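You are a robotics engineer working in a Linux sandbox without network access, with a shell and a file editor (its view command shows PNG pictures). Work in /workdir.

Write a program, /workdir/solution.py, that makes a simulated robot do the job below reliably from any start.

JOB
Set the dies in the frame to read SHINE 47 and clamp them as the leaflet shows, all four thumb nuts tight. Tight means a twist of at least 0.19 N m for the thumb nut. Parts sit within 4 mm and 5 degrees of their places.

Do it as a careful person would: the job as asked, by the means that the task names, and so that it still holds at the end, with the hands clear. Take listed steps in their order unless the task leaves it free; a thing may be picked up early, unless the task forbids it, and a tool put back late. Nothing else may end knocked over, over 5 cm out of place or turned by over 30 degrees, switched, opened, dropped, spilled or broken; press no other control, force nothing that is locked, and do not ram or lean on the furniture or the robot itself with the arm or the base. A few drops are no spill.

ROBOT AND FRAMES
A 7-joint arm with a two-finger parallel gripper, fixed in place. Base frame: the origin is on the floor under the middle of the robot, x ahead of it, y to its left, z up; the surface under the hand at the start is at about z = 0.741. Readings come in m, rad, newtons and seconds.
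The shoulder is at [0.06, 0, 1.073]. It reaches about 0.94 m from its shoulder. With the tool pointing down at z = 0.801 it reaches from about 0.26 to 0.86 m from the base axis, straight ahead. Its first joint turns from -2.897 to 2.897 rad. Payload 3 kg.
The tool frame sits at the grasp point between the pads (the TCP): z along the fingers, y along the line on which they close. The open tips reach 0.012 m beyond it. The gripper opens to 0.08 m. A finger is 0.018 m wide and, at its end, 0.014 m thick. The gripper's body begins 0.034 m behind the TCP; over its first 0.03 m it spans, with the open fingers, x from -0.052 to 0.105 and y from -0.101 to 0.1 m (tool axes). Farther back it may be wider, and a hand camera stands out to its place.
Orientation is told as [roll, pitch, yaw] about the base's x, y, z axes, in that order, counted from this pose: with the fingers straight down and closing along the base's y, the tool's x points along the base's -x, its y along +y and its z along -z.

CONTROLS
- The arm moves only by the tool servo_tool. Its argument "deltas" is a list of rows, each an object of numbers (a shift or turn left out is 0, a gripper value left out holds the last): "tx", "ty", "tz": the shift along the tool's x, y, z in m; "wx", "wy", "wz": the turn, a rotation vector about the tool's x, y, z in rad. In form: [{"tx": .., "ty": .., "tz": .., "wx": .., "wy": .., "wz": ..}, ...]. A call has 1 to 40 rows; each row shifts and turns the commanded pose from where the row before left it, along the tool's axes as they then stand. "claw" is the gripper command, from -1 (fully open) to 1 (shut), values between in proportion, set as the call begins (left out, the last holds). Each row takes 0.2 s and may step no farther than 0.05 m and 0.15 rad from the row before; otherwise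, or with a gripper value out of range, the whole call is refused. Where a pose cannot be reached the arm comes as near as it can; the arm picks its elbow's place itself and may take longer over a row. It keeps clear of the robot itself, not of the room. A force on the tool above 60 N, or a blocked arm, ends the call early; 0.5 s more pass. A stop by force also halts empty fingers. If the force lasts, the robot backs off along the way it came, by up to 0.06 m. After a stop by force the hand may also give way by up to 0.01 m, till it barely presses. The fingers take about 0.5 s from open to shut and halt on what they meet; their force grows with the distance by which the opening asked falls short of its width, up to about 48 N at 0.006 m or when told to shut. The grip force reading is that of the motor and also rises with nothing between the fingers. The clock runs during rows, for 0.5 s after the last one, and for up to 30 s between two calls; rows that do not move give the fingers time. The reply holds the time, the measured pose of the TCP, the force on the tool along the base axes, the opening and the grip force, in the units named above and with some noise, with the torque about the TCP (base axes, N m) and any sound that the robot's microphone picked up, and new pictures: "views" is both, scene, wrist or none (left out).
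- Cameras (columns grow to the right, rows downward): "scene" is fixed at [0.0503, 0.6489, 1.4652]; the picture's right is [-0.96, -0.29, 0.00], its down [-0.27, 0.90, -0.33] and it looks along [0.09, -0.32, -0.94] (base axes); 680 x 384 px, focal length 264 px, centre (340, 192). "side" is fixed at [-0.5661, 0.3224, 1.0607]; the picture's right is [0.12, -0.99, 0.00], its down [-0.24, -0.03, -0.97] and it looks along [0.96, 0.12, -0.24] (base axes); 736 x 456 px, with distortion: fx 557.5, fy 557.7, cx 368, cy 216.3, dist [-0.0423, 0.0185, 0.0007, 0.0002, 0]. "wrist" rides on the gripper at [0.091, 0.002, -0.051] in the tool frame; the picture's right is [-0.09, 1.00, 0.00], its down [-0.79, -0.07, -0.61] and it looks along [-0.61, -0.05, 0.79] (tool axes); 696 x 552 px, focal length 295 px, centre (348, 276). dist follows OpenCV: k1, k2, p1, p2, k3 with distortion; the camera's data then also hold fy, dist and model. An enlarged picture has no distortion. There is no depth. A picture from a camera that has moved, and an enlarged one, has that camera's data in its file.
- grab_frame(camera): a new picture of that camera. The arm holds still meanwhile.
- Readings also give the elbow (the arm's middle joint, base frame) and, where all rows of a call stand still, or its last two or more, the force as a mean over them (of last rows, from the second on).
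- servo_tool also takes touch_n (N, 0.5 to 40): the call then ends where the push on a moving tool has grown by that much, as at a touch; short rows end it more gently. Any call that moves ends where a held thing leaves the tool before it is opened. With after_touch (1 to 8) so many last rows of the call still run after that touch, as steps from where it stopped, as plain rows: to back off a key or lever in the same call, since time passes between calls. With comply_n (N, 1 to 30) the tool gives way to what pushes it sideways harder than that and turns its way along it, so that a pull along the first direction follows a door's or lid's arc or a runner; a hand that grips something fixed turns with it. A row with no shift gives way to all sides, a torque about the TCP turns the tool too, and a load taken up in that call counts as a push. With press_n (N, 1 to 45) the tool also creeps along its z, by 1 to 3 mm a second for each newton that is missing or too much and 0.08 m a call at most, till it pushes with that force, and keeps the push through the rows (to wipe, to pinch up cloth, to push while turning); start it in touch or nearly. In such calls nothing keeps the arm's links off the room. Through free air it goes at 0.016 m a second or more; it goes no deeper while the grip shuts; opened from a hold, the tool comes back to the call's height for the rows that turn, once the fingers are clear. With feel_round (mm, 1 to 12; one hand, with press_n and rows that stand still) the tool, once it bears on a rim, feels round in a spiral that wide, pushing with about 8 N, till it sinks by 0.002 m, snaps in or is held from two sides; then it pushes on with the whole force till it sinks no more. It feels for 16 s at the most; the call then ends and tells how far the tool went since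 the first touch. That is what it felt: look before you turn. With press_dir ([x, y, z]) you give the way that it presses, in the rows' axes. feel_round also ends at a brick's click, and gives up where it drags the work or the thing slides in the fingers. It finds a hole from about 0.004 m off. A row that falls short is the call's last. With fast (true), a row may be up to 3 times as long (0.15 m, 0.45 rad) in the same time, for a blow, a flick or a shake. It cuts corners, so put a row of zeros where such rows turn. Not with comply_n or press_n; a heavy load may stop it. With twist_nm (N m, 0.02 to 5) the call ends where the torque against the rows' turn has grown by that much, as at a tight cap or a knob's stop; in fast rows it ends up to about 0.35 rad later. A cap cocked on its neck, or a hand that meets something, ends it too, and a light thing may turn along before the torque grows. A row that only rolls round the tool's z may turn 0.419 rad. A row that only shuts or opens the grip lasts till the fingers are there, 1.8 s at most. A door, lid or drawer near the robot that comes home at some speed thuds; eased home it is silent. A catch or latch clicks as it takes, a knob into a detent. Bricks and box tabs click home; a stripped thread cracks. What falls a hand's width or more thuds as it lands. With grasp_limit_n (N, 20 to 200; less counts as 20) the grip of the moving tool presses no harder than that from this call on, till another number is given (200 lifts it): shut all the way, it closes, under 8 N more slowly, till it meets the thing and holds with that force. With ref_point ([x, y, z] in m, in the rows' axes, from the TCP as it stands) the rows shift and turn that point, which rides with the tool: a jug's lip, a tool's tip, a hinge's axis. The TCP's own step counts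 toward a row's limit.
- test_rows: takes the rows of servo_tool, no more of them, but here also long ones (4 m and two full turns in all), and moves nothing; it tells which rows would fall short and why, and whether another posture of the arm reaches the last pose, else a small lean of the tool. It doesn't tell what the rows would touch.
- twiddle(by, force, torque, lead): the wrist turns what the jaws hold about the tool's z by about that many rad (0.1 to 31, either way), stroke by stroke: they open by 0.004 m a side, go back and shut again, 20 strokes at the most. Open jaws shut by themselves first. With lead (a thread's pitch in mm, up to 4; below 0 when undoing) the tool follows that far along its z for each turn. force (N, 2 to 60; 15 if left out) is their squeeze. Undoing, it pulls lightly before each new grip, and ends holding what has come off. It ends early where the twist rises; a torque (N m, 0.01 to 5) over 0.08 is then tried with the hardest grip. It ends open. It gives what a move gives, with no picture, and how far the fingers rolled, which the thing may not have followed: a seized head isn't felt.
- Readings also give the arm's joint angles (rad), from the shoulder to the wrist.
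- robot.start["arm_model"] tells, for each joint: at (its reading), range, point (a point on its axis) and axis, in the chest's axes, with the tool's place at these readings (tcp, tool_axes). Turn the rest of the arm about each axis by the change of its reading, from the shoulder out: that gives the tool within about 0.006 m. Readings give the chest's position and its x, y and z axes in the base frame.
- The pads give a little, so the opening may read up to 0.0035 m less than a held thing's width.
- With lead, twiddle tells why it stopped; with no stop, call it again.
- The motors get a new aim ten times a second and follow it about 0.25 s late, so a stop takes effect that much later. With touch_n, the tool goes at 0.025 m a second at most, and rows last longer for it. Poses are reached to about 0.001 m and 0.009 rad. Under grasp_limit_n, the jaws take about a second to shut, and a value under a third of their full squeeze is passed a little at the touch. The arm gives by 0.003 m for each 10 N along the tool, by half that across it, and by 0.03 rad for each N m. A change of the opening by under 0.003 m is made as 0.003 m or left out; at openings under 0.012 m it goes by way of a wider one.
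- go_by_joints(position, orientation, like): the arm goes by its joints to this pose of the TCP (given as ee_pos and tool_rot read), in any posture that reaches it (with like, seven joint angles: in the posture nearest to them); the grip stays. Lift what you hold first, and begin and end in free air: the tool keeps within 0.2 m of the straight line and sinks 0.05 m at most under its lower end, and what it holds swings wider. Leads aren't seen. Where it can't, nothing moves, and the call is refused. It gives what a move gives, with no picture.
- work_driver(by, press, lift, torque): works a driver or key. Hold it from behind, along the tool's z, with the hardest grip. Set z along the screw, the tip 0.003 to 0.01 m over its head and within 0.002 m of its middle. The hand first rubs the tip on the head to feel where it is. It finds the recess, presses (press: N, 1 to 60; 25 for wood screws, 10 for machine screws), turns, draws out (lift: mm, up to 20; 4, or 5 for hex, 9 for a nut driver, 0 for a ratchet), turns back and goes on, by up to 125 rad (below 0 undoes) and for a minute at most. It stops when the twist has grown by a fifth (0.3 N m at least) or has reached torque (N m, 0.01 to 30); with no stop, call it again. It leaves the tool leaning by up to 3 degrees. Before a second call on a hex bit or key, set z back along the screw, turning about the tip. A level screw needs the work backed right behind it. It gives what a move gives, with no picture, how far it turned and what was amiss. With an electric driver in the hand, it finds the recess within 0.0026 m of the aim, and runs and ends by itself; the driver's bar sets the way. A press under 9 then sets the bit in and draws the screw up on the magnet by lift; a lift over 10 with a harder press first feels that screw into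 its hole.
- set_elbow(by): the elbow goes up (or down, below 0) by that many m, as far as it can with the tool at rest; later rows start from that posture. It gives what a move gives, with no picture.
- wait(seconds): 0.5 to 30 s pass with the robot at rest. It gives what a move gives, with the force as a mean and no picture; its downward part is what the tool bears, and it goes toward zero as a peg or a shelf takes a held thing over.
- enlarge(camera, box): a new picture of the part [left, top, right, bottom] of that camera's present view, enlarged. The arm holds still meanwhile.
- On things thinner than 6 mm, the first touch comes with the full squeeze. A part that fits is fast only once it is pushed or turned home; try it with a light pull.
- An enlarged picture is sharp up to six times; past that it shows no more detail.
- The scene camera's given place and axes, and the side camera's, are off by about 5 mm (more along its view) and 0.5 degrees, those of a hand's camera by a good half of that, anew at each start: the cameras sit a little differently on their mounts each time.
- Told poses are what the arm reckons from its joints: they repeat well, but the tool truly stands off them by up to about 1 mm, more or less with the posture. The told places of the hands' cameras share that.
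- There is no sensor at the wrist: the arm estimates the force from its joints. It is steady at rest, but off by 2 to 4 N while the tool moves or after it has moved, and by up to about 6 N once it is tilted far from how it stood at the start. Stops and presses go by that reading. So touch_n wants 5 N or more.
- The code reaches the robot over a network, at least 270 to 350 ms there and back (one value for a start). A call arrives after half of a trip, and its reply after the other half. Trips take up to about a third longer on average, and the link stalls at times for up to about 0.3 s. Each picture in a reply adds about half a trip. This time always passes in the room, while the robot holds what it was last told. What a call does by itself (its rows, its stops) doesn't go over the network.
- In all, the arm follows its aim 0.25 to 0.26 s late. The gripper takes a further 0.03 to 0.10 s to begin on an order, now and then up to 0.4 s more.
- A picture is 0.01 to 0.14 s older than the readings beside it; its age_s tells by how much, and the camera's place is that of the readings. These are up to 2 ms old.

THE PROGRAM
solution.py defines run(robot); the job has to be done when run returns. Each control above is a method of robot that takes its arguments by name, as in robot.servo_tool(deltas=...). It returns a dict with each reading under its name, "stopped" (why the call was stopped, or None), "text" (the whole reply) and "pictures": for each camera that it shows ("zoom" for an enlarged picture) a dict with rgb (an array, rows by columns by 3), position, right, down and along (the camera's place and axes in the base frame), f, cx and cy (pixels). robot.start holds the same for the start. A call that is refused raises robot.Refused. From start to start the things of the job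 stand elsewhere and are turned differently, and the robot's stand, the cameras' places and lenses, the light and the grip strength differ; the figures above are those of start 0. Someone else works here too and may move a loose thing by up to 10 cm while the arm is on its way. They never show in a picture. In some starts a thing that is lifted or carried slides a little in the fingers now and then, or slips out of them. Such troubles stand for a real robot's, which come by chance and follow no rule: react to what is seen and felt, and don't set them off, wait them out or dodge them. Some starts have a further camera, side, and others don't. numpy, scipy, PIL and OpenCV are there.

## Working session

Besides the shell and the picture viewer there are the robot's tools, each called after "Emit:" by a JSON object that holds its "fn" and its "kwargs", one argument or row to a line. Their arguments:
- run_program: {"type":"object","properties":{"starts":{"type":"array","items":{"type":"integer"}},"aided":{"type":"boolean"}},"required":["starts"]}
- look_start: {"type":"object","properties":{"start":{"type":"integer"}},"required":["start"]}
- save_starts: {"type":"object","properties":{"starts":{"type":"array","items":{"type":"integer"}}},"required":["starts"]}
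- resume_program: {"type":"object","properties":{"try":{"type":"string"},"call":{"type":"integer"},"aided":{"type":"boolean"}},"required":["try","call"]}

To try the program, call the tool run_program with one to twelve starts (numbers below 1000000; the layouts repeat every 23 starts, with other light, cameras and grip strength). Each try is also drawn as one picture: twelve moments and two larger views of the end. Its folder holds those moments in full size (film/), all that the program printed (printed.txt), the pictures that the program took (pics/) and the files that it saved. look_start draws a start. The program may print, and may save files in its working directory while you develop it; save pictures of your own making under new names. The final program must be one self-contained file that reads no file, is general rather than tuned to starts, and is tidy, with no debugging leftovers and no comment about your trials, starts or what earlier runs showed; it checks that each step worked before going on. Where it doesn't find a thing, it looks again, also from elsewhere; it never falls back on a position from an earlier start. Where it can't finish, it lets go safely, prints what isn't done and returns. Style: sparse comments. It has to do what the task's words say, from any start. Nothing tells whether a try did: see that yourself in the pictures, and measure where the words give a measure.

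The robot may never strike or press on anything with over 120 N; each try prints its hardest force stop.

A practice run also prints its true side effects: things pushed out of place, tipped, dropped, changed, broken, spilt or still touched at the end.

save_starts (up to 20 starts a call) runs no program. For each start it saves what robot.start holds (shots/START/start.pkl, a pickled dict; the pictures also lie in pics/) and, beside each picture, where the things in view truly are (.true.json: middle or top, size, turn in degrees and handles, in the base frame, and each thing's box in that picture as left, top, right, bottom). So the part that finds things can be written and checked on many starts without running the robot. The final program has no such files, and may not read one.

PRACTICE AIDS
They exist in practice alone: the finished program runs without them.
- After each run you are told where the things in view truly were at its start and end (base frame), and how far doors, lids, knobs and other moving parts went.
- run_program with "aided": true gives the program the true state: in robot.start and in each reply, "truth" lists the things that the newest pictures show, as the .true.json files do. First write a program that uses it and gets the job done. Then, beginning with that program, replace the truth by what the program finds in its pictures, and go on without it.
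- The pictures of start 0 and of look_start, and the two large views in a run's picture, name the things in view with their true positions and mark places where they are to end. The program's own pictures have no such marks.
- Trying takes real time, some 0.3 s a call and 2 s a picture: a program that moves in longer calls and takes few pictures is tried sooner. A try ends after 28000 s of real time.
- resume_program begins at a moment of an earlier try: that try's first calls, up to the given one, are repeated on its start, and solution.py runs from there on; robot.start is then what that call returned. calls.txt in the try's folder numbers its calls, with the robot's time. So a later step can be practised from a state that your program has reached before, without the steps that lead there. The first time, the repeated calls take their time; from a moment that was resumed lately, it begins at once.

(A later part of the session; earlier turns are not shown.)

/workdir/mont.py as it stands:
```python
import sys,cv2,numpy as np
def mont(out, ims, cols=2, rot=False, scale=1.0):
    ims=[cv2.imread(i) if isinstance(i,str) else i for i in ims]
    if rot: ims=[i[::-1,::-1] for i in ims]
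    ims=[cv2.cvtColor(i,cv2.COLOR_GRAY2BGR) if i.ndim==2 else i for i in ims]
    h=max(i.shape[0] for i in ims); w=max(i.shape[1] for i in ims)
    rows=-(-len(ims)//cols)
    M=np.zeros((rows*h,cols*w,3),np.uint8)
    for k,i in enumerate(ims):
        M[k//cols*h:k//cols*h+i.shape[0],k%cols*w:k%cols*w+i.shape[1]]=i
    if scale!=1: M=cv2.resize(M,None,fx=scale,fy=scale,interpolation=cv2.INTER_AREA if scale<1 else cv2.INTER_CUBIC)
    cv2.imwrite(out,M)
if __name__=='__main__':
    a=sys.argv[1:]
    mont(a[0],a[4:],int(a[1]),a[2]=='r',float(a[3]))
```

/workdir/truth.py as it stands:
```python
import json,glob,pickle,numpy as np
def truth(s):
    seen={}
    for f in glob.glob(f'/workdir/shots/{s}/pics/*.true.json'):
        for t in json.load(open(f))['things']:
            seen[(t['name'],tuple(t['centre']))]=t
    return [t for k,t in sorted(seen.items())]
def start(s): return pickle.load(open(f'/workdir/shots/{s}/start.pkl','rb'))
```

```bash
cd /workdir; cut -c1-420 runs/005_start0/printed.txt | head -42
```

```text
target .35 .45 .85 2.2 [0.3505, 0.4494, 0.8501] [0.0, 0.002, 0.0] [-0.5, -0.5, 0.4] [-0.06, 0.02, 0.14] 0.0799 0.0 None
['stopped', 'text', 'clock', 'ee_pos', 'tool_rot', 'wrist_force', 'torque', 'width', 'finger_force', 'joint angles', 'elbow', "joints allow a turn about the tool's z of", 'chest position', 'chest axes', 'truth', 'pictures']
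zero 3.2 [0.3502, 0.4495, 0.85] [0.002, 0.0, 0.0] [-0.3, -1.7, 0.3] [0.03, 0.02, 0.15] 0.0799 0.0 None
zero 4.2 [0.3502, 0.4495, 0.8499] [0.002, 0.0, 0.0] [-0.4, -1.6, 0.1] [0.02, 0.01, 0.15] 0.0799 0.1 None
zero 5.3 [0.3502, 0.4495, 0.8499] [0.002, 0.0, 0.0] [-0.2, -1.6, 0.2] [0.02, 0.03, 0.15] 0.0799 0.0 None
tx+.3 6.3 [0.3502, 0.4495, 0.8499] [0.002, 0.0, 0.0] [-0.1, -1.7, 0.1] [0.03, 0.03, 0.15] 0.0799 0.1 None
tx+.3 7.3 [0.3502, 0.4495, 0.8499] [0.002, 0.0, 0.0] [0.0, -1.5, 0.1] [0.02, 0.04, 0.15] 0.0799 0.0 None
tx+.3 8.4 [0.3488, 0.45, 0.8499] [0.002, 0.0, 0.0] [-1.0, -0.5, 1.1] [-0.04, -0.06, 0.14] 0.0799 0.1 None
tx+.3 9.4 [0.3488, 0.45, 0.85] [0.002, 0.0, 0.0] [-0.9, -0.5, 1.2] [-0.03, -0.05, 0.14] 0.0799 0.1 None
tx+.3 10.4 [0.3488, 0.45, 0.8499] [0.002, 0.0, 0.0] [-0.8, -0.4, 1.1] [-0.05, -0.05, 0.14] 0.0799 0.0 None
tx+.3 11.6 [0.348, 0.4497, 0.8498] [0.002, 0.0, 0.0] [-0.5, -1.7, 0.7] [0.06, 0.01, 0.14] 0.0799 0.2 None
tx-.3 12.7 [0.3481, 0.4497, 0.8498] [0.002, 0.0, 0.0] [-0.4, -1.6, 0.7] [0.05, 0.04, 0.15] 0.0799 0.1 None
tx-.3 13.7 [0.349, 0.4501, 0.8498] [0.002, 0.0, 0.0] [-1.5, -1.5, 0.9] [-0.04, -0.05, 0.15] 0.0799 0.1 None
tx-.3 14.8 [0.349, 0.4501, 0.8498] [0.002, 0.0, 0.0] [-1.7, -1.3, 0.8] [-0.05, -0.06, 0.14] 0.0799 0.1 None
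tx-.3 15.8 [0.349, 0.4501, 0.8498] [0.002, 0.0, 0.0] [-1.8, -1.4, 0.9] [-0.05, -0.07, 0.14] 0.0799 0.0 None
tx-.3 16.8 [0.35, 0.4496, 0.8501] [0.002, 0.0, -0.002] [-1.2, -1.4, 1.1] [-0.01, 0.05, 0.14] 0.0799 0.1 None
tx-.3 17.9 [0.3497, 0.4497, 0.8501] [0.002, 0.0, 0.0] [-0.6, -0.4, 0.8] [-0.09, 0.13, 0.15] 0.0799 0.1 None
wz+3 18.9 [0.3497, 0.4497, 0.8501] [0.002, 0.0, 0.0] [-0.6, -0.3, 0.7] [-0.11, 0.12, 0.15] 0.0799 0.0 None
wz+3 20.0 [0.3497, 0.4497, 0.8501] [0.001, 0.0, -0.009] [0.2, 0.1, -0.2] [-0.11, 0.17, 0.13] 0.0799 0.1 None
wz+3 21.0 [0.3497, 0.4497, 0.8501] [0.001, 0.0, -0.009] [0.1, -0.1, -0.2] [-0.09, 0.16, 0.14] 0.0799 0.0 None
wz+3 22.0 [0.3497, 0.4497, 0.8501] [0.001, 0.0, -0.009] [0.1, 0.0, -0.2] [-0.09, 0.16, 0.14] 0.0799 0.3 None
wz+3 23.1 [0.3497, 0.4497, 0.8501] [0.002, 0.0, -0.019] [-1.2, -0.1, -0.3] [-0.05, 0.06, 0.15] 0.0799 0.0 None
wz-3 24.2 [0.3497, 0.4497, 0.8501] [0.002, 0.0, -0.009] [-1.6, -0.2, -0.1] [-0.05, 0.04, 0.12] 0.0799 0.0 None
wz-3 25.3 [0.3497, 0.4497, 0.8501] [0.002, 0.0, -0.009] [-1.7, -0.3, -0.2] [-0.04, 0.04, 0.12] 0.0799 0.0 None
wz-3 26.3 [0.3497, 0.4497, 0.8501] [0.002, 0.0, -0.009] [-1.8, -0.3, -0.3] [-0.03, 0.02, 0.12] 0.0799 0.0 None
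wz-3 27.3 [0.3497, 0.4497, 0.8501] [0.002, 0.0, 0.0] [-2.1, -0.8, -0.1] [0.0, 0.01, 0.14] 0.0799 0.2 None
wz-3 28.4 [0.3497, 0.4497, 0.8502] [0.002, 0.0, 0.0] [-2.1, -0.6, -0.1] [-0.03, 0.0, 0.13] 0.0799 0.1 None
down30 29.4 [0.3504, 0.4498, 0.8197] [0.002, 0.0, 0.0] [-0.8, -1.0, 0.7] [0.23, 0.09, -0.05] 0.0799 0.2 None
up30 30.6 [0.3501, 0.4495, 0.8506] [0.002, 0.0, -0.002] [0.1, -0.2, -1.0] [0.07, 0.07, -0.16] 0.0799 0.1 None
down30 31.7 [0.3502, 0.4496, 0.8197] [0.0, 0.0, 0.0] [-1.5, -0.8, 1.1] [0.01, -0.06, -0.19] 0.0799 0.1 None
up30 32.7 [0.3504, 0.4489, 0.8492] [0.0, 0.0, -0.002] [-1.4, -0.6, -1.3] [-0.05, -0.07, -0.02] 0.0799 0.0 None
claw 0 34.0 [0.3503, 0.4495, 0.8501] [0.002, 0.0, 0.0] [-1.0, -0.4, 0.0] [0.01, -0.02, 0.01] 0.04 0.2 None
claw 0.5 35.3 [0.3503, 0.4495, 0.85] [0.002, 0.0, 0.0] [-1.1, -0.5, -0.2] [0.02, -0.02, 0.0] 0.02 0.0 None
claw 0.8 36.6 [0.3503, 0.4495, 0.85] [0.002, 0.0, 0.0] [-0.9, -0.6, -0.1] [0.03, 0.0, 0.01] 0.0081 0.1 None
claw 1 37.8 [0.3503, 0.4495, 0.85] [0.002, 0.0, 0.0] [-1.0, -0.8, -0.1] [0.04, -0.01, 0.01] 0.0 36.9 None
claw -0.5 39.3 [0.3503, 0.4495, 0.85] [0.002, 0.0, 0.0] [-1.1, -0.7, -0.1] [0.03, -0.03, 0.01] 0.0602 0.0 None
claw -1 40.6 [0.3503, 0.4495, 0.85] [0.002, 0.0, 0.0] [-1.0, -0.7, 0.0] [0.03, -0.01, 0.01] 0.0799 0.1 None
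{'stopped': None, 'text': 'would fall short: row 1 (row 1: the arm is stretched; short by 0.149 m and 0.0 rad; no clear posture reaches the last pose from here)', 'would fall short': 'row 1 (row 1: the arm is stretched; short by 0.149 m and 0.0 rad; no clear posture reaches the last pose from here)', 'truth': [{'name': 'letter s die', 'centre': [0.298, 0.571, 0.752], 'size': [0.035, 0.082, 0.022], 'yaw': 121.0, 'tilt
{'stopped': None, 'text': 'every row is in reach', 'every row is in reach': '', 'truth': [{'name': 'letter s die', 'centre': [0.298, 0.571, 0.752], 'size': [0.035, 0.082, 0.022], 'yaw': 121.0, 'tilt': 0, 'foot_top_z': [0.741, 0.763]}, {'name': 'letter h die', 'centre': [0.02, 0.517, 0.752], 'size': [0.035, 0.082, 0.022], 'yaw': -97.0, 'tilt': 0, 'foot_top_z': [0.741, 0.763]}, {'name': 'letter i die', 'centre': [0.102
above 43.1 [0.3496, 0.4697, 0.7799] [-0.005, -0.004, 0.0] [-1.8, -0.9, 1.3] [0.0, 0.0, 0.08] 0.0203 0.0 None
touch 46.2 [0.3497, 0.4703, 0.7621] [-0.005, -0.004, -0.002] [-2.6, -1.8, 2.6] [0.24, -0.03, 0.05] 0.0203 0.2 stopped in row 11: the force on the tool changed by as much as was asked; the commanded pose now lies on the row's line, as far along as the tool got
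clock: 46.2
```

```bash
cd /workdir
cat > base.py <<'EOF'
import numpy as np, cv2, pickle
from scipy.spatial.transform import Rotation as Rot
R0 = np.diag([-1.0, 1.0, -1.0])
def rot_of(rpy): return Rot.from_euler('xyz', rpy).as_matrix() @ R0
def rpy_of(R): return Rot.from_matrix(R @ R0.T).as_euler('xyz')
def down(yaw, pitch=0): return rot_of([0, np.radians(pitch), np.radians(yaw)])
class Arm:
    def __init__(s, robot):
        s.r = robot; s.last = robot.start
        s.cp, s.cR = s.p, s.R
        w = robot.start['pictures'].get('wrist') or robot.grab_frame(camera='wrist')['pictures']['wrist']
        s.mp = s.R.T @ (w['position'] - s.p)
        s.mR = s.R.T @ np.column_stack([w['right'], w['down'], w['along']])
        s.f, s.cx, s.cy = w['f'], w['cx'], w['cy']
    @property
    def p(s): return np.array(s.last['ee_pos'])
    @property
    def R(s): return rot_of(s.last['tool_rot'])
    def move(s, p, R=None, step=0.045, **kw):
        R = s.cR if R is None else R
        p = np.array(p, float)
        p0, Ra = s.cp, s.cR
        rv = Rot.from_matrix(Ra.T @ R).as_rotvec()
        n = int(max(1, np.ceil(np.linalg.norm(p - p0) / step), np.ceil(np.linalg.norm(rv) / 0.14)))
        rows = []
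        for i in range(n):
            Ri = Ra @ Rot.from_rotvec(rv * i / n).as_matrix()
            t = Ri.T @ (p - p0) / n
            rows.append(dict(zip(('tx','ty','tz','wx','wy','wz'), map(float, [*t, *(rv / n)]))))
        if n<38 and 'touch_n' not in kw: rows+=[{}]*2
        s.last = s.r.servo_tool(deltas=rows, **kw)
        s.cp, s.cR = p, R
        if s.last['stopped']: s.cp = s.p; print('STOP', s.last['stopped'])
        return s.last
    def look(s, target, dist, yaw, pitch, up=0.25, **kw):
        R = down(yaw, pitch)
        ray = R @ s.mR @ np.array([0, -up, 1]); ray /= np.linalg.norm(ray)
        return s.move(np.array(target) - ray * dist - R @ s.mp, R, **kw)
    def zoom(s, target, rad, cam='wrist'):
        if cam == 'wrist':
            c = (s.R @ s.mR).T @ (np.array(target) - s.p - s.R @ s.mp); f, cx, cy = s.f, s.cx, s.cy; W,H=696,552
        else:
            w = s.r.start['pictures'][cam]; c = np.array([w['right'], w['down'], w['along']]) @ (np.array(target) - w['position']); f, cx, cy = w['f'], w['cx'], w['cy']; H,W=w['rgb'].shape[:2]
        u, v, h = cx + f * c[0] / c[2], cy + f * c[1] / c[2], min(max(f * rad / c[2], H/12), H/2)
        w_ = h * W / H
        u = np.clip(u, w_, W - w_); v = np.clip(v, h, H - h)
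        return s.r.enlarge(camera=cam, box=[int(u - w_), int(v - h), int(u + w_), int(v + h)])['pictures']['zoom']
    def show(s, tag):
        r=s.last; print(tag, r['clock'], r['ee_pos'], r['tool_rot'], r['wrist_force'], r['torque'], r['width'], r['finger_force'], r['stopped'])
EOF
cat base.py > solution.py; cat >> solution.py <<'EOF'
def run(robot):
    a = Arm(robot); out = {}
    C = np.array([0.345, 0.468, 0.757]); ux = np.array([np.cos(-0.06), np.sin(-0.06), 0])
    for yaw, pitch in ((-50, 10), (0, 20), (45,0), (86, 23), (86, -15), (130,0), (176, 20), (235, 10)):
        a.look(C, 0.27, yaw, pitch); a.show('v')
        out['F', yaw, pitch] = a.zoom(C, 0.17)
        out['FL', yaw, pitch] = a.zoom(C - 0.14 * ux, 0.065)
        out['FR', yaw, pitch] = a.zoom(C + 0.14 * ux, 0.065)
    a.look(C, 0.27, 120, 10)
    T = {t['name']: t for t in robot.start['truth']}
    T['figure one die'] = {'centre': [0.745, 0.338, 0.752]}
    T['thumb nut'] = {'centre': [0.143, 0.476, 0.75]}
    T['clamp bar'] = {'centre': [0.391 - 0.14, 0.30, 0.746]}
    T['clamp bar2'] = {'centre': [0.391 + 0.14, 0.28, 0.746]}
    del T['leaflet']
    for n, t in sorted(T.items(), key=lambda kv: kv[1]['centre'][0]):
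        c = np.array(t['centre']); az = np.degrees(np.arctan2(c[1], c[0] - 0.06)); r = np.hypot(c[1], c[0] - 0.06)
        for dy, pitch in ((0, 20 if r < 0.66 else -5 if r < 0.8 else -22), (50 if r<0.8 else 25, -22), (-50 if r<0.8 else -25, -22)):
            if r < 0.45 and pitch < 0: dy *= 1.9; pitch = -10
            a.look(c, 0.22, az + dy, pitch)
            out[n, dy, pitch] = a.zoom(c, 0.05 if 'die' in n else 0.025)
    a.move([0.29, 0.50, 1.0], down(83, -30))
    L = np.array([0.311, 0.769, 0.876]); lx = np.array([np.cos(-0.12), np.sin(-0.12), 0]); lu = np.array([0.06, 0.5, 0.86])
    for i in (-1, 0, 1):
        for j in (-1, 0, 1):
            out['L', i, j] = a.zoom(L + 0.135 * j * lx - (0.085 * i + 0.02) * lu, 0.06)
    for yaw in (0, 90):
        for claw in (-1, 1):
            a.move([0.1, 0.42, 1.05], down(yaw+8, 0), claw=claw)
            out['G', yaw, claw] = a.zoom(a.p + [0, 0, 0.04], 0.085, 'side')
    pickle.dump(out, open('geo.pkl', 'wb'))
EOF
```

```text
(no output)
```

Emit:
{"fn": "run_program", "kwargs": {
  "starts": [0],
  "aided": true
}}

```text
start 0: the program ran to its end; ended at 174 s after 129 calls; force stops 0; side effects: none; picture: runs/006_start0/film.png
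truly, at the start (base frame, m): letter s die middle [0.298, 0.571, 0.752], turned 121.0 degrees; letter h die middle [0.02, 0.517, 0.752], turned -97.0 degrees; letter i die middle [0.102, 0.339, 0.752], turned 6.0 degrees; letter n die middle [0.132, 0.615, 0.752], turned 11.0 degrees; letter e die middle [0.582, 0.492, 0.752], turned -107.0 degrees; die spacer middle [-0.022, 0.32, 0.752], turned -97.0 degrees; figure four die middle [0.642, 0.34, 0.752], turned 158.0 degrees; figure seven die middle [0.743, 0.523, 0.752], turned 120.0 degrees; clamp bar middle [0.391, 0.29, 0.746], turned -4.0 degrees; clamp bar middle [0.376, 0.363, 0.746], turned 5.0 degrees; thumb nut middle [0.183, 0.614, 0.75], turned -94.0 degrees; thumb nut middle [0.555, 0.412, 0.75], turned -176.0 degrees; thumb nut middle [0.143, 0.476, 0.75], turned -132.0 degrees; thumb nut middle [0.513, 0.552, 0.75], turned -2.0 degrees; letter f die middle [-0.089, 0.399, 0.752], turned -41.0 degrees; leaflet middle [0.311, 0.769, 0.876], turned -7.0 degrees
truly, at the end (base frame, m): letter s die middle [0.298, 0.571, 0.752], turned 121.0 degrees; letter h die middle [0.02, 0.517, 0.752], turned -97.0 degrees; letter i die middle [0.102, 0.339, 0.752], turned 6.0 degrees; letter n die middle [0.132, 0.615, 0.752], turned 11.0 degrees; letter e die middle [0.582, 0.492, 0.752], turned -107.0 degrees; die spacer middle [-0.022, 0.32, 0.752], turned -97.0 degrees; figure four die middle [0.642, 0.34, 0.752], turned 158.0 degrees; figure seven die middle [0.743, 0.523, 0.752], turned 120.0 degrees; clamp bar middle [0.391, 0.29, 0.746], turned -4.0 degrees; clamp bar middle [0.376, 0.363, 0.746], turned 5.0 degrees; thumb nut middle [0.183, 0.614, 0.75], turned -94.0 degrees; thumb nut middle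 [0.555, 0.412, 0.75], turned -176.0 degrees; thumb nut middle [0.143, 0.476, 0.75], turned -132.0 degrees; thumb nut middle [0.513, 0.552, 0.75], turned -2.0 degrees
v 2.6 [0.3617, 0.4572, 0.9535] [-0.001, 0.169, -0.876] [-1.1, -1.2, 0.2] [0.0, -0.08, 0.12] 0.0799 0.1 None
v 6.7 [0.3972, 0.4739, 0.9475] [0.002, 0.349, 0.002] [-3.4, -1.5, 1.1] [0.14, -0.36, -0.08] 0.0799 0.1 None
v 10.8 [0.3298, 0.4612, 0.9542] [0.002, 0.002, 0.785] [0.1, -0.7, 0.9] [0.01, 0.1, 0.23] 0.0799 0.0 None
v 14.8 [0.3434, 0.5302, 0.944] [0.002, 0.402, 1.503] [-3.5, -2.3, 1.3] [0.31, -0.29, -0.02] 0.0799 0.2 None
v 18.6 [0.3347, 0.4021, 0.9432] [0.003, -0.26, 1.498] [-1.5, -1.7, 0.1] [0.16, -0.13, -0.08] 0.0799 0.1 None
v 22.5 [0.3507, 0.4523, 0.9539] [-0.002, 0.0, 2.269] [-1.0, -0.9, 1.0] [0.21, -0.03, 0.11] 0.0799 0.1 None
v 26.7 [0.2921, 0.4659, 0.9467] [0.002, 0.353, 3.072] [-0.4, -0.7, 0.4] [0.05, 0.12, 0.06] 0.0799 0.1 None
v 31.0 [0.3388, 0.4488, 0.9525] [-0.002, 0.175, -2.185] [-0.4, 0.0, -1.0] [-0.03, -0.01, -0.14] 0.0799 0.0 None
```

```bash
cd /workdir; ls runs/006_start0; python3 -c "
import pickle
from mont import mont
D=pickle.load(open('runs/006_start0/geo.pkl','rb'))
g=lambda k:D[k]['rgb'][...,::-1]
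mont('v/a.png',[g(k) for k in D if k[0]=='L'],3,True,0.8)
mont('v/b.png',[g(k) for k in D if k[0]=='G'],2)
mont('v/c.png',[g(k) for k in [('F',86,23),('FL',86,23),('FR',86,23),('F',0,20),('FL',0,20),('FR',86,-15)]]+[g(k) for k in D if k[0]=='thumb nut'][:2]+[g(k) for k in D if k[0]=='clamp bar'][:1],3,True,0.9)
"
```

```text
calls.txt
film
film.png
geo.pkl
pics
printed.txt
solution.py
```

View /workdir/v/a.png

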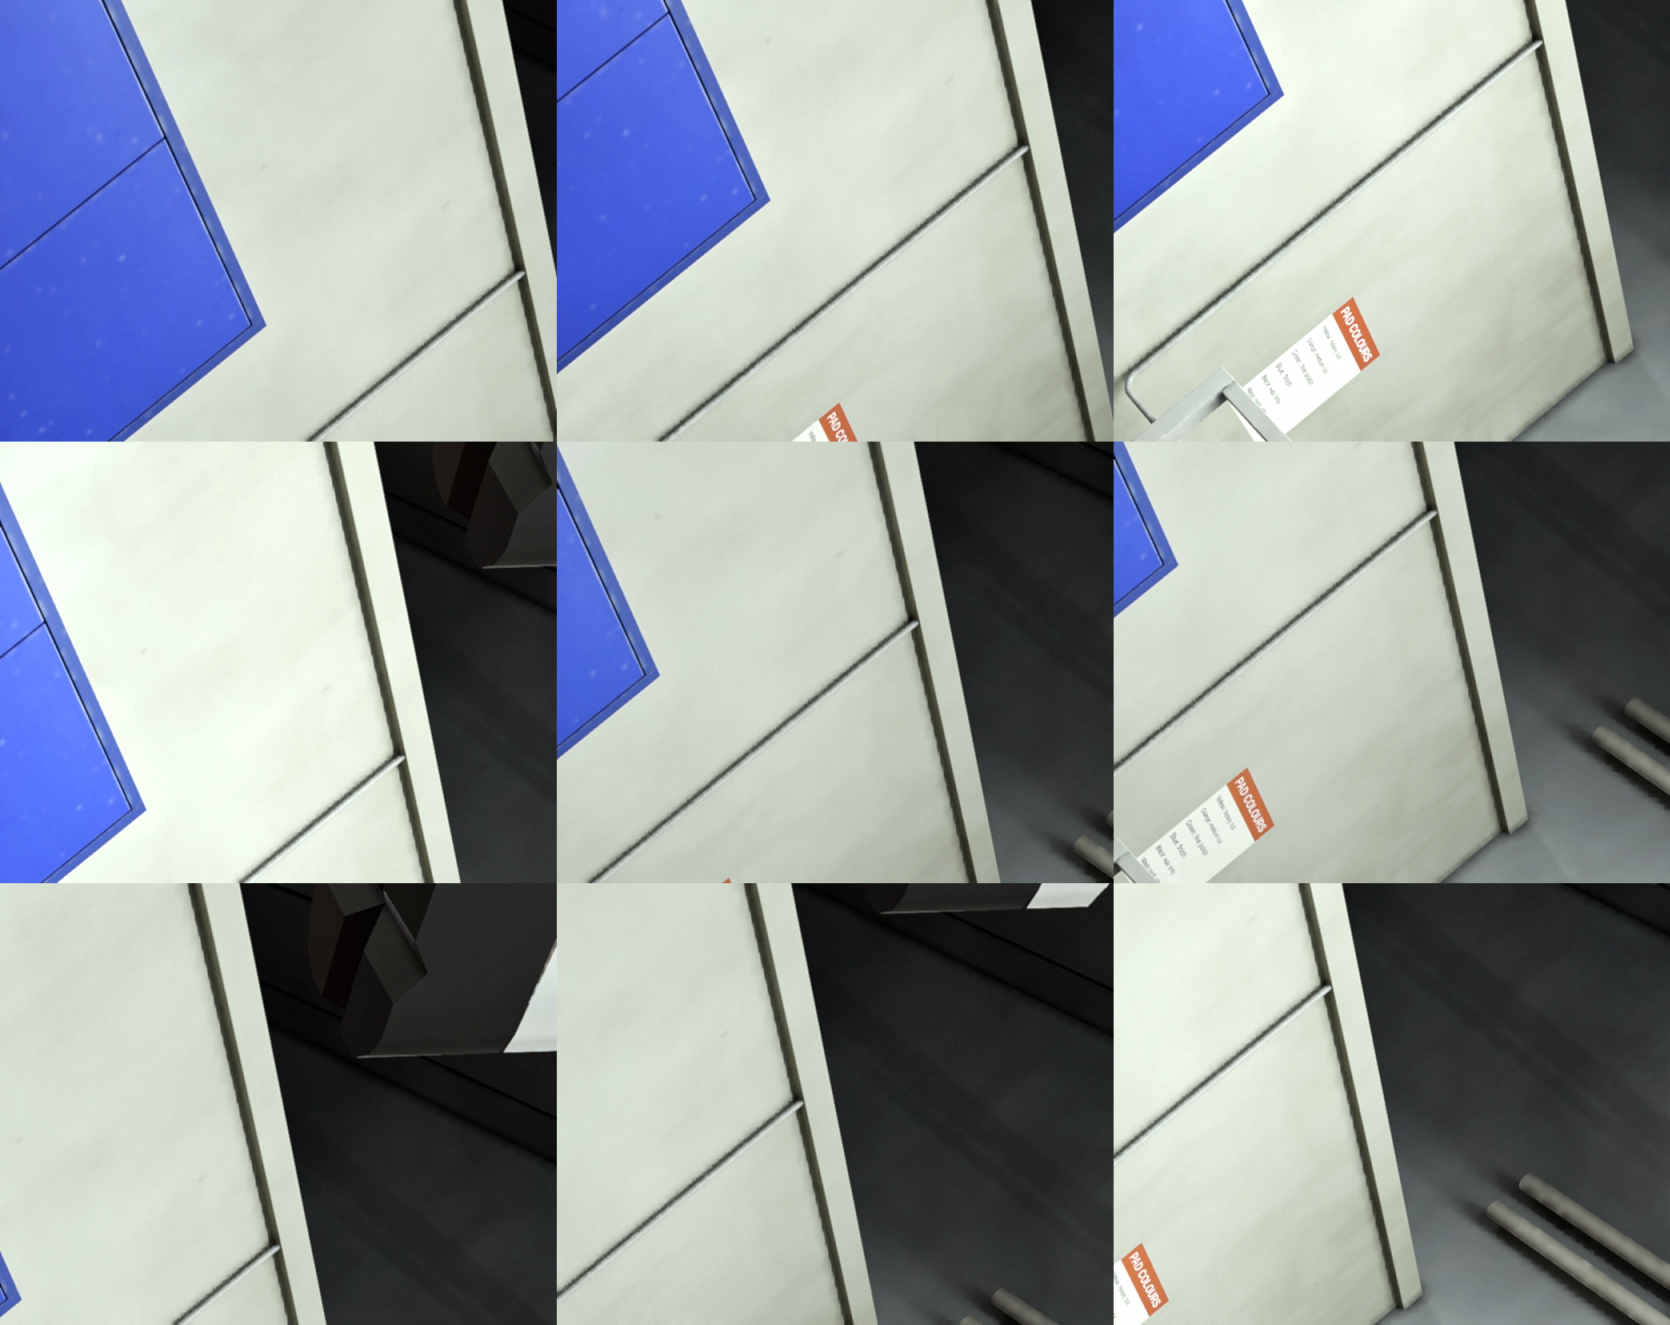

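View /workdir/v/b.png

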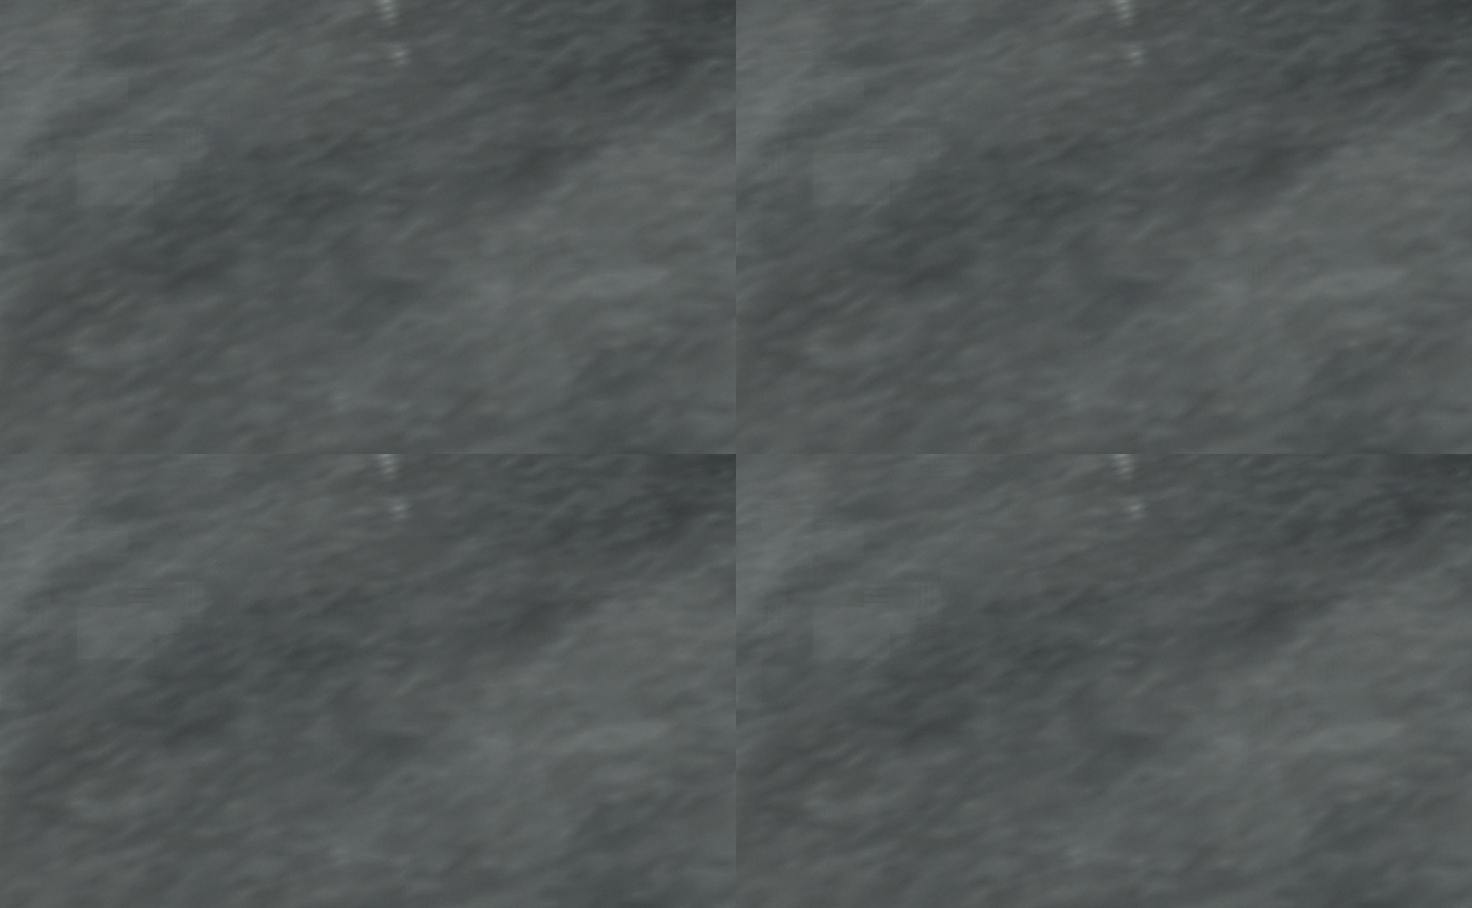

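View /workdir/v/c.png

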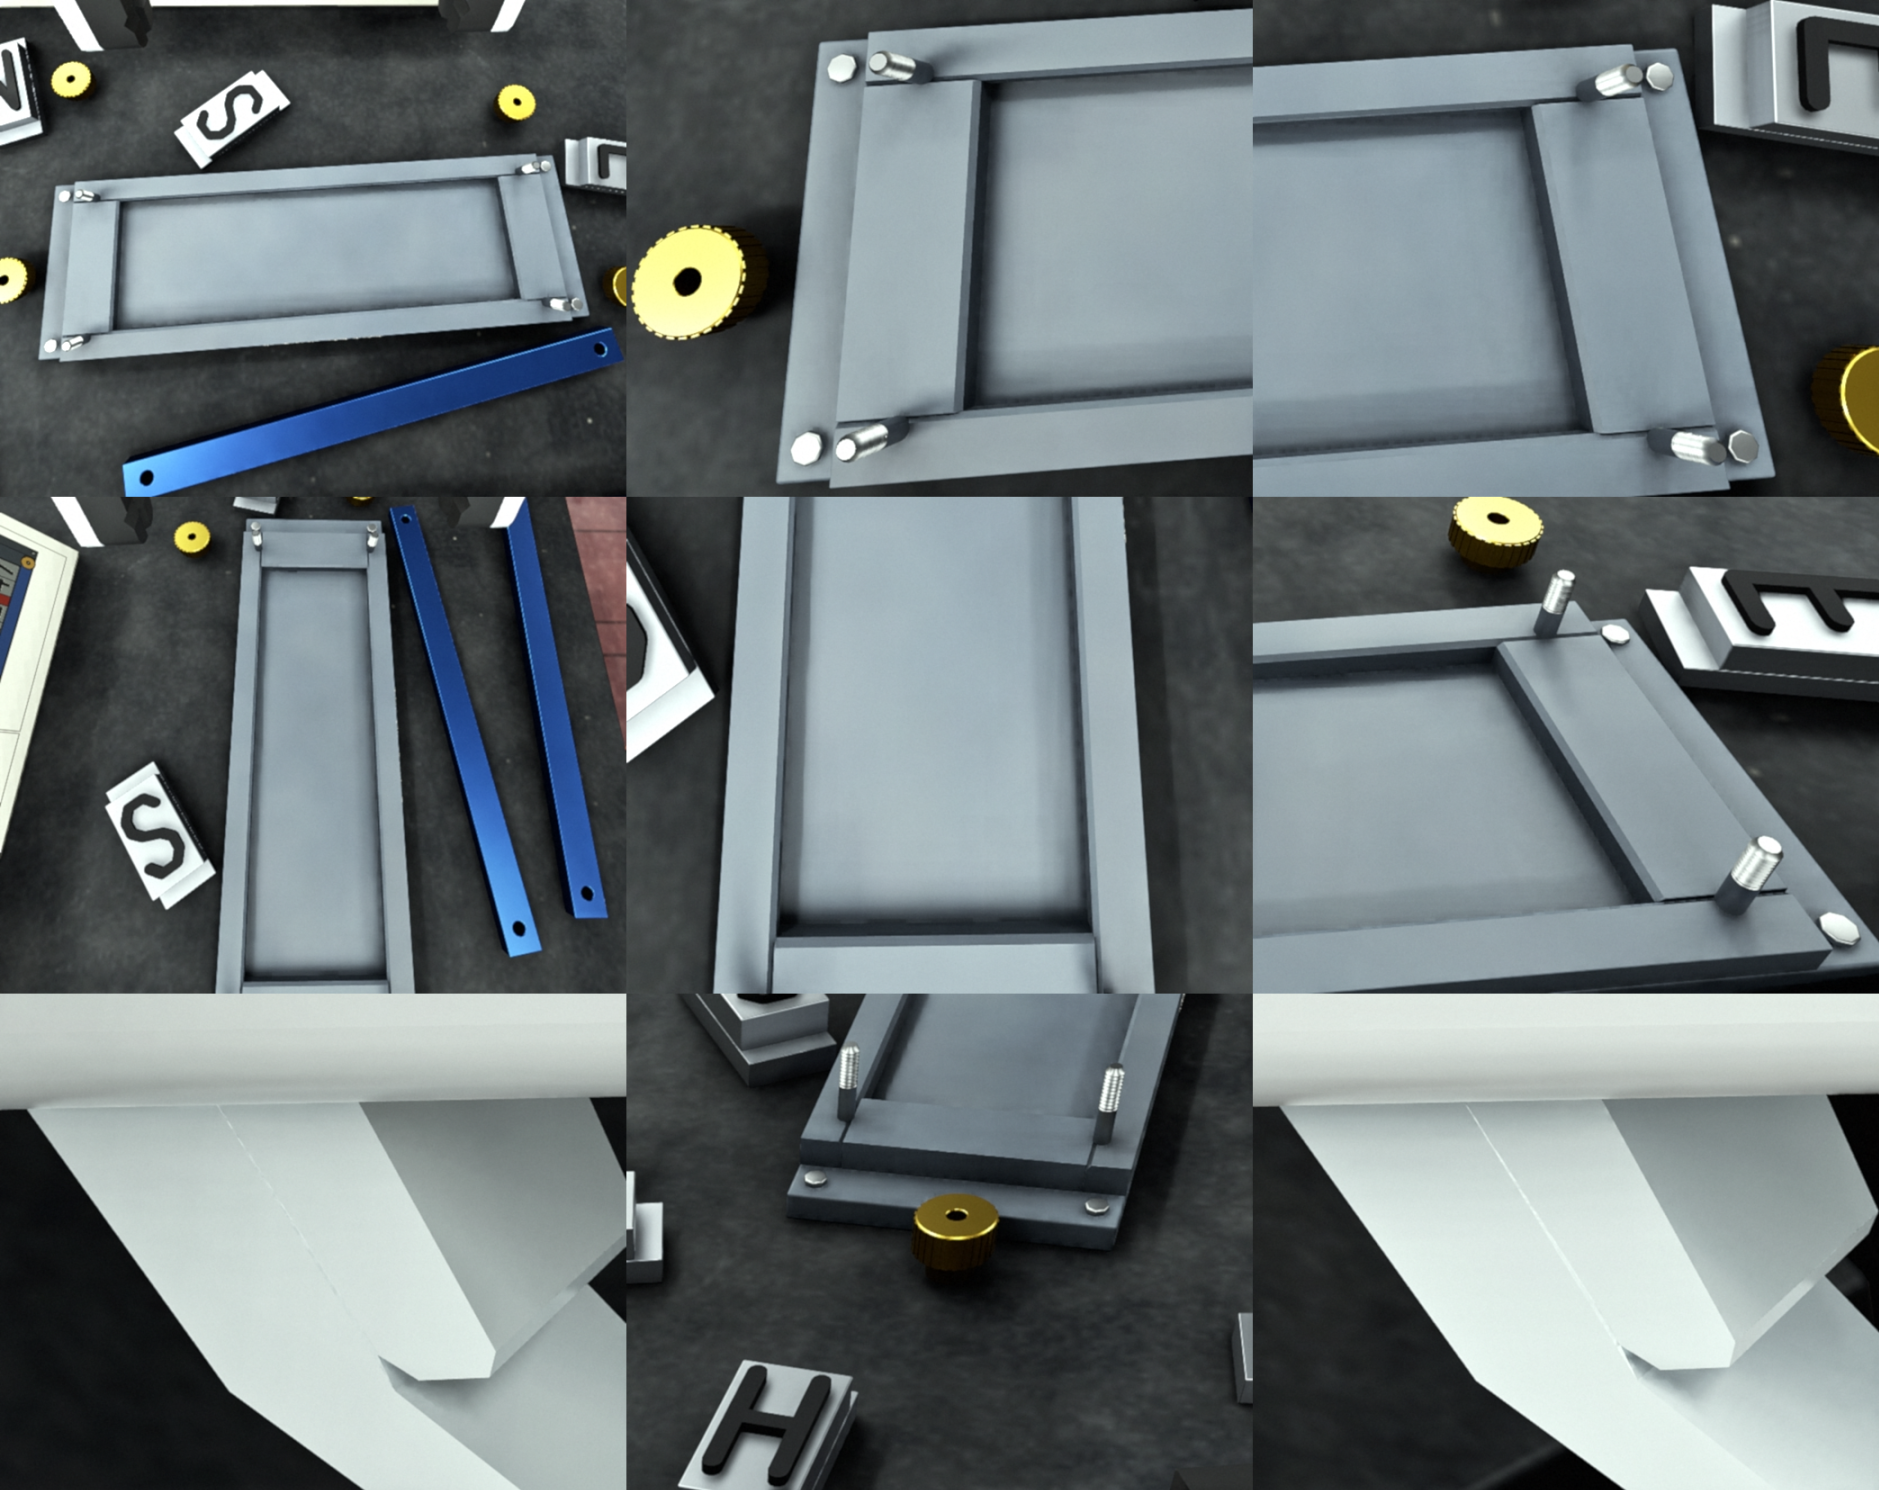

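```bash
cd /workdir; python3 -c "
import pickle,numpy as np
from base import *
from truth import *
D=pickle.load(open('runs/006_start0/geo.pkl','rb'))
class X: start=start(0)
a=Arm(X)
for k in list(D)[21:34]:
    p=D[k]; R=np.column_stack([p['right'],p['down'],p['along']])@a.mR.T
    print(k,(p['position']-R@a.mp).round(3),np.degrees(rpy_of(R)).round(1))
"; sed -n 30,42p runs/006_start0/calls.txt
```

```text
('F', 235, 10) [0.339 0.449 0.953] [-1.000e-01  1.000e+01 -1.252e+02]
('FL', 235, 10) [0.339 0.449 0.953] [-1.000e-01  1.000e+01 -1.252e+02]
('FR', 235, 10) [0.339 0.449 0.953] [-1.000e-01  1.000e+01 -1.252e+02]
('letter f die', 0, 20) [-0.112  0.45   0.892] [  0.2  19.9 110.5]
('letter f die', 95.0, -10) [-0.068  0.406  0.901] [   0.2  -10.  -154.6]
('letter f die', -95.0, -10) [-0.11   0.398  0.901] [-0.  -9.7 15.4]
('die spacer', 0, 20) [-0.11   0.397  0.901] [-0.5 -9.7 17. ]
('die spacer', 95.0, -10) [-0.11   0.397  0.901] [-0.5 -9.7 17.5]
('die spacer', -95.0, -10) [-0.11   0.397  0.901] [-0.5 -9.7 17.5]
('letter h die', 0, 20) [-0.11   0.397  0.901] [-0.5 -9.7 17.5]
('letter h die', 50, -22) [-0.109  0.396  0.9  ] [ -0.5 -10.2  17.5]
('letter h die', -50, -22) [-0.063  0.46   0.886] [-12.6 -24.4 -77.4]
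('letter i die', 0, 20) [-0.206  0.414  0.915] [-11.7  24.4 -48.3]
30 31.4 s enlarge
31 31.9 s enlarge
32 32.4 s enlarge
33 36.8 s servo_tool
34 40.1 s servo_tool
35 40.5 s enlarge
36 44.5 s servo_tool
37 44.9 s enlarge
38 52.0 s servo_tool
39 52.3 s enlarge
40 53.6 s servo_tool
41 53.9 s enlarge
42 55.2 s servo_tool
```

```bash
cd /workdir
python3 - <<'EOF'
s=open('base.py').read()
old=s[s.index("        rv = Rot.from_matrix(Ra.T @ R)"):s.index("        if n<38")]
new='''        def split(R, p):
            z = R[:, 2]; ax = np.cross([0, 0, -1], z); sn = np.linalg.norm(ax)
            t = ax * (np.arctan2(sn, -z[2]) / sn if sn > 1e-9 else 0)
            Y = Rot.from_rotvec(-t).as_matrix() @ R @ R0.T
            mid = np.arctan2(p[1], p[0] - 0.06) + 0.785
            return t, mid + (np.arctan2(Y[1, 0], Y[0, 0]) - mid + np.pi) % (2 * np.pi) - np.pi
        (t0, y0), (t1, y1) = split(Ra, p0), split(R, p)
        n = int(max(1, np.ceil(np.linalg.norm(p - p0) / step), np.ceil(np.hypot(y1 - y0, np.linalg.norm(t1 - t0)) / 0.13)))
        rows = []
        for i in range(1, n + 1):
            Ri = Rot.from_rotvec(t0 + (t1 - t0) * i / n).as_matrix() @ rot_of([0, 0, y0 + (y1 - y0) * i / n])
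            rows.append(dict(zip(('tx','ty','tz','wx','wy','wz'), map(float, [*(Ra.T @ (p - p0) / n), *Rot.from_matrix(Ra.T @ Ri).as_rotvec()]))))
            Ra = Ri
        while len(rows) > 38:
            s.r.servo_tool(deltas=rows[:30]); rows = rows[30:]
        n = len(rows)
'''
s=s.replace(old,new).replace("        return s.last\n    def look","        elif np.linalg.norm(s.p-p)>0.003 or np.abs(s.R-R).max()>0.03: print('SHORT',p,s.p,s.last['text'].split('\\n')[-1][:200]); s.cp,s.cR=s.p,s.R\n        return s.last\n    def look")
open('base.py','w').write(s)
EOF
cat base.py > solution.py; cat >> solution.py <<'EOF'
def run(robot):
    a = Arm(robot); out = {}
    for yaw in (0, 90):
        for claw in (-1, 1):
            a.move([0.1, 0.42, 1.0], down(yaw+8, 0), claw=claw)
            out['G', yaw, claw] = a.zoom(a.p + [0, 0, 0.04], 0.085, 'side'); out['G', yaw, claw]['tool']=(a.p,a.R)
            out['g', yaw, claw] = a.zoom(a.p + [0, 0, 0.0], 0.03, 'side'); out['g', yaw, claw]['tool']=(a.p,a.R)
    for claw in (1,0.35,-0.6,-1):
        a.move(a.cp,claw=claw); out['W',claw]=robot.grab_frame(camera='wrist')['pictures']['wrist']
    a.move([0.29, 0.50, 1.02], down(83, -30))
    L = np.array([0.311, 0.769, 0.876]); lx = np.array([np.cos(-0.12), np.sin(-0.12), 0]); lu = np.array([0.06, 0.5, 0.86])
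    for i in (-1, 0, 1):
        for j in (-1, 0, 1):
            out['L', i, j] = a.zoom(L + 0.135 * j * lx - (0.085 * i + 0.02) * lu, 0.06)
    T = {t['name']: t for t in robot.start['truth']}
    T['figure one die'] = {'centre': [0.745, 0.338, 0.752]}
    T['thumb nut'] = {'centre': [0.143, 0.476, 0.75]}
    T['clamp bar'] = {'centre': [0.391 - 0.14, 0.30, 0.746]}
    T['clamp bar2'] = {'centre': [0.391 + 0.14, 0.28, 0.746]}
    del T['leaflet']
    for n, t in sorted(T.items(), key=lambda kv: kv[1]['centre'][0]):
        c = np.array(t['centre']); az = np.degrees(np.arctan2(c[1], c[0] - 0.06)); r = np.hypot(c[1], c[0] - 0.06)
        for dy, pitch in ((0, 20 if r < 0.66 else -5 if r < 0.8 else -22), (50 if r<0.8 else 25, -22), (-50 if r<0.8 else -25, -22)):
            if r < 0.45 and pitch < 0: dy *= 1.7; pitch = -10
            a.look(c, 0.22, az + dy, pitch)
            out[n, dy, pitch] = a.zoom(c, 0.05 if 'die' in n else 0.025)
    pickle.dump(out, open('geo.pkl', 'wb'))
EOF
```

```text
(no output)
```

Emit:
{"fn": "run_program", "kwargs": {
  "starts": [0],
  "aided": true
}}

```text
start 0: the program ran to its end; ended at 192 s after 108 calls; force stops 0; side effects: none; picture: runs/007_start0/film.png
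truly, at the start (base frame, m): letter s die middle [0.298, 0.571, 0.752], turned 121.0 degrees; letter h die middle [0.02, 0.517, 0.752], turned -97.0 degrees; letter i die middle [0.102, 0.339, 0.752], turned 6.0 degrees; letter n die middle [0.132, 0.615, 0.752], turned 11.0 degrees; letter e die middle [0.582, 0.492, 0.752], turned -107.0 degrees; die spacer middle [-0.022, 0.32, 0.752], turned -97.0 degrees; figure four die middle [0.642, 0.34, 0.752], turned 158.0 degrees; figure seven die middle [0.743, 0.523, 0.752], turned 120.0 degrees; clamp bar middle [0.391, 0.29, 0.746], turned -4.0 degrees; clamp bar middle [0.376, 0.363, 0.746], turned 5.0 degrees; thumb nut middle [0.183, 0.614, 0.75], turned -94.0 degrees; thumb nut middle [0.555, 0.412, 0.75], turned -176.0 degrees; thumb nut middle [0.143, 0.476, 0.75], turned -132.0 degrees; thumb nut middle [0.513, 0.552, 0.75], turned -2.0 degrees; letter f die middle [-0.089, 0.399, 0.752], turned -41.0 degrees; leaflet middle [0.311, 0.769, 0.876], turned -7.0 degrees
truly, at the end (base frame, m): letter s die middle [0.298, 0.571, 0.752], turned 121.0 degrees; letter h die middle [0.02, 0.517, 0.752], turned -97.0 degrees; letter i die middle [0.102, 0.339, 0.752], turned 6.0 degrees; letter n die middle [0.132, 0.615, 0.752], turned 11.0 degrees; letter e die middle [0.582, 0.492, 0.752], turned -107.0 degrees; die spacer middle [-0.022, 0.32, 0.752], turned -97.0 degrees; figure four die middle [0.642, 0.34, 0.752], turned 158.0 degrees; figure seven die middle [0.743, 0.523, 0.752], turned 120.0 degrees; clamp bar middle [0.391, 0.29, 0.746], turned -4.0 degrees; clamp bar middle [0.376, 0.363, 0.746], turned 5.0 degrees; thumb nut middle [0.183, 0.614, 0.75], turned -94.0 degrees; thumb nut middle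 [0.555, 0.412, 0.75], turned -176.0 degrees; thumb nut middle [0.143, 0.476, 0.75], turned -132.0 degrees; thumb nut middle [0.513, 0.552, 0.75], turned -2.0 degrees; figure one die middle [0.745, 0.338, 0.752], turned -17.0 degrees
SHORT [0.31562618 0.62382433 0.89252027] [0.312  0.6272 0.8916] chest axes: [[1.0, 0.0, 0.0], [0.0, 1.0, 0.0], [0.0, 0.0, 1.0]]
```

```bash
cd /workdir; python3 -c "
import pickle,glob
from mont import mont
D=pickle.load(open(sorted(glob.glob('runs/*/geo.pkl'))[-1],'rb'))
g=lambda k:D[k]['rgb'][...,::-1]
mont('v/a.png',[g(k) for k in D if k[0]=='L'],3,True,0.65)
mont('v/b.png',[g(k) for k in [('G',0,-1),('G',90,-1),('g',0,1),('g',90,1),('W',0.35),('W',-0.6)]],2,scale=0.9)
"
```

```text
(no output)
```

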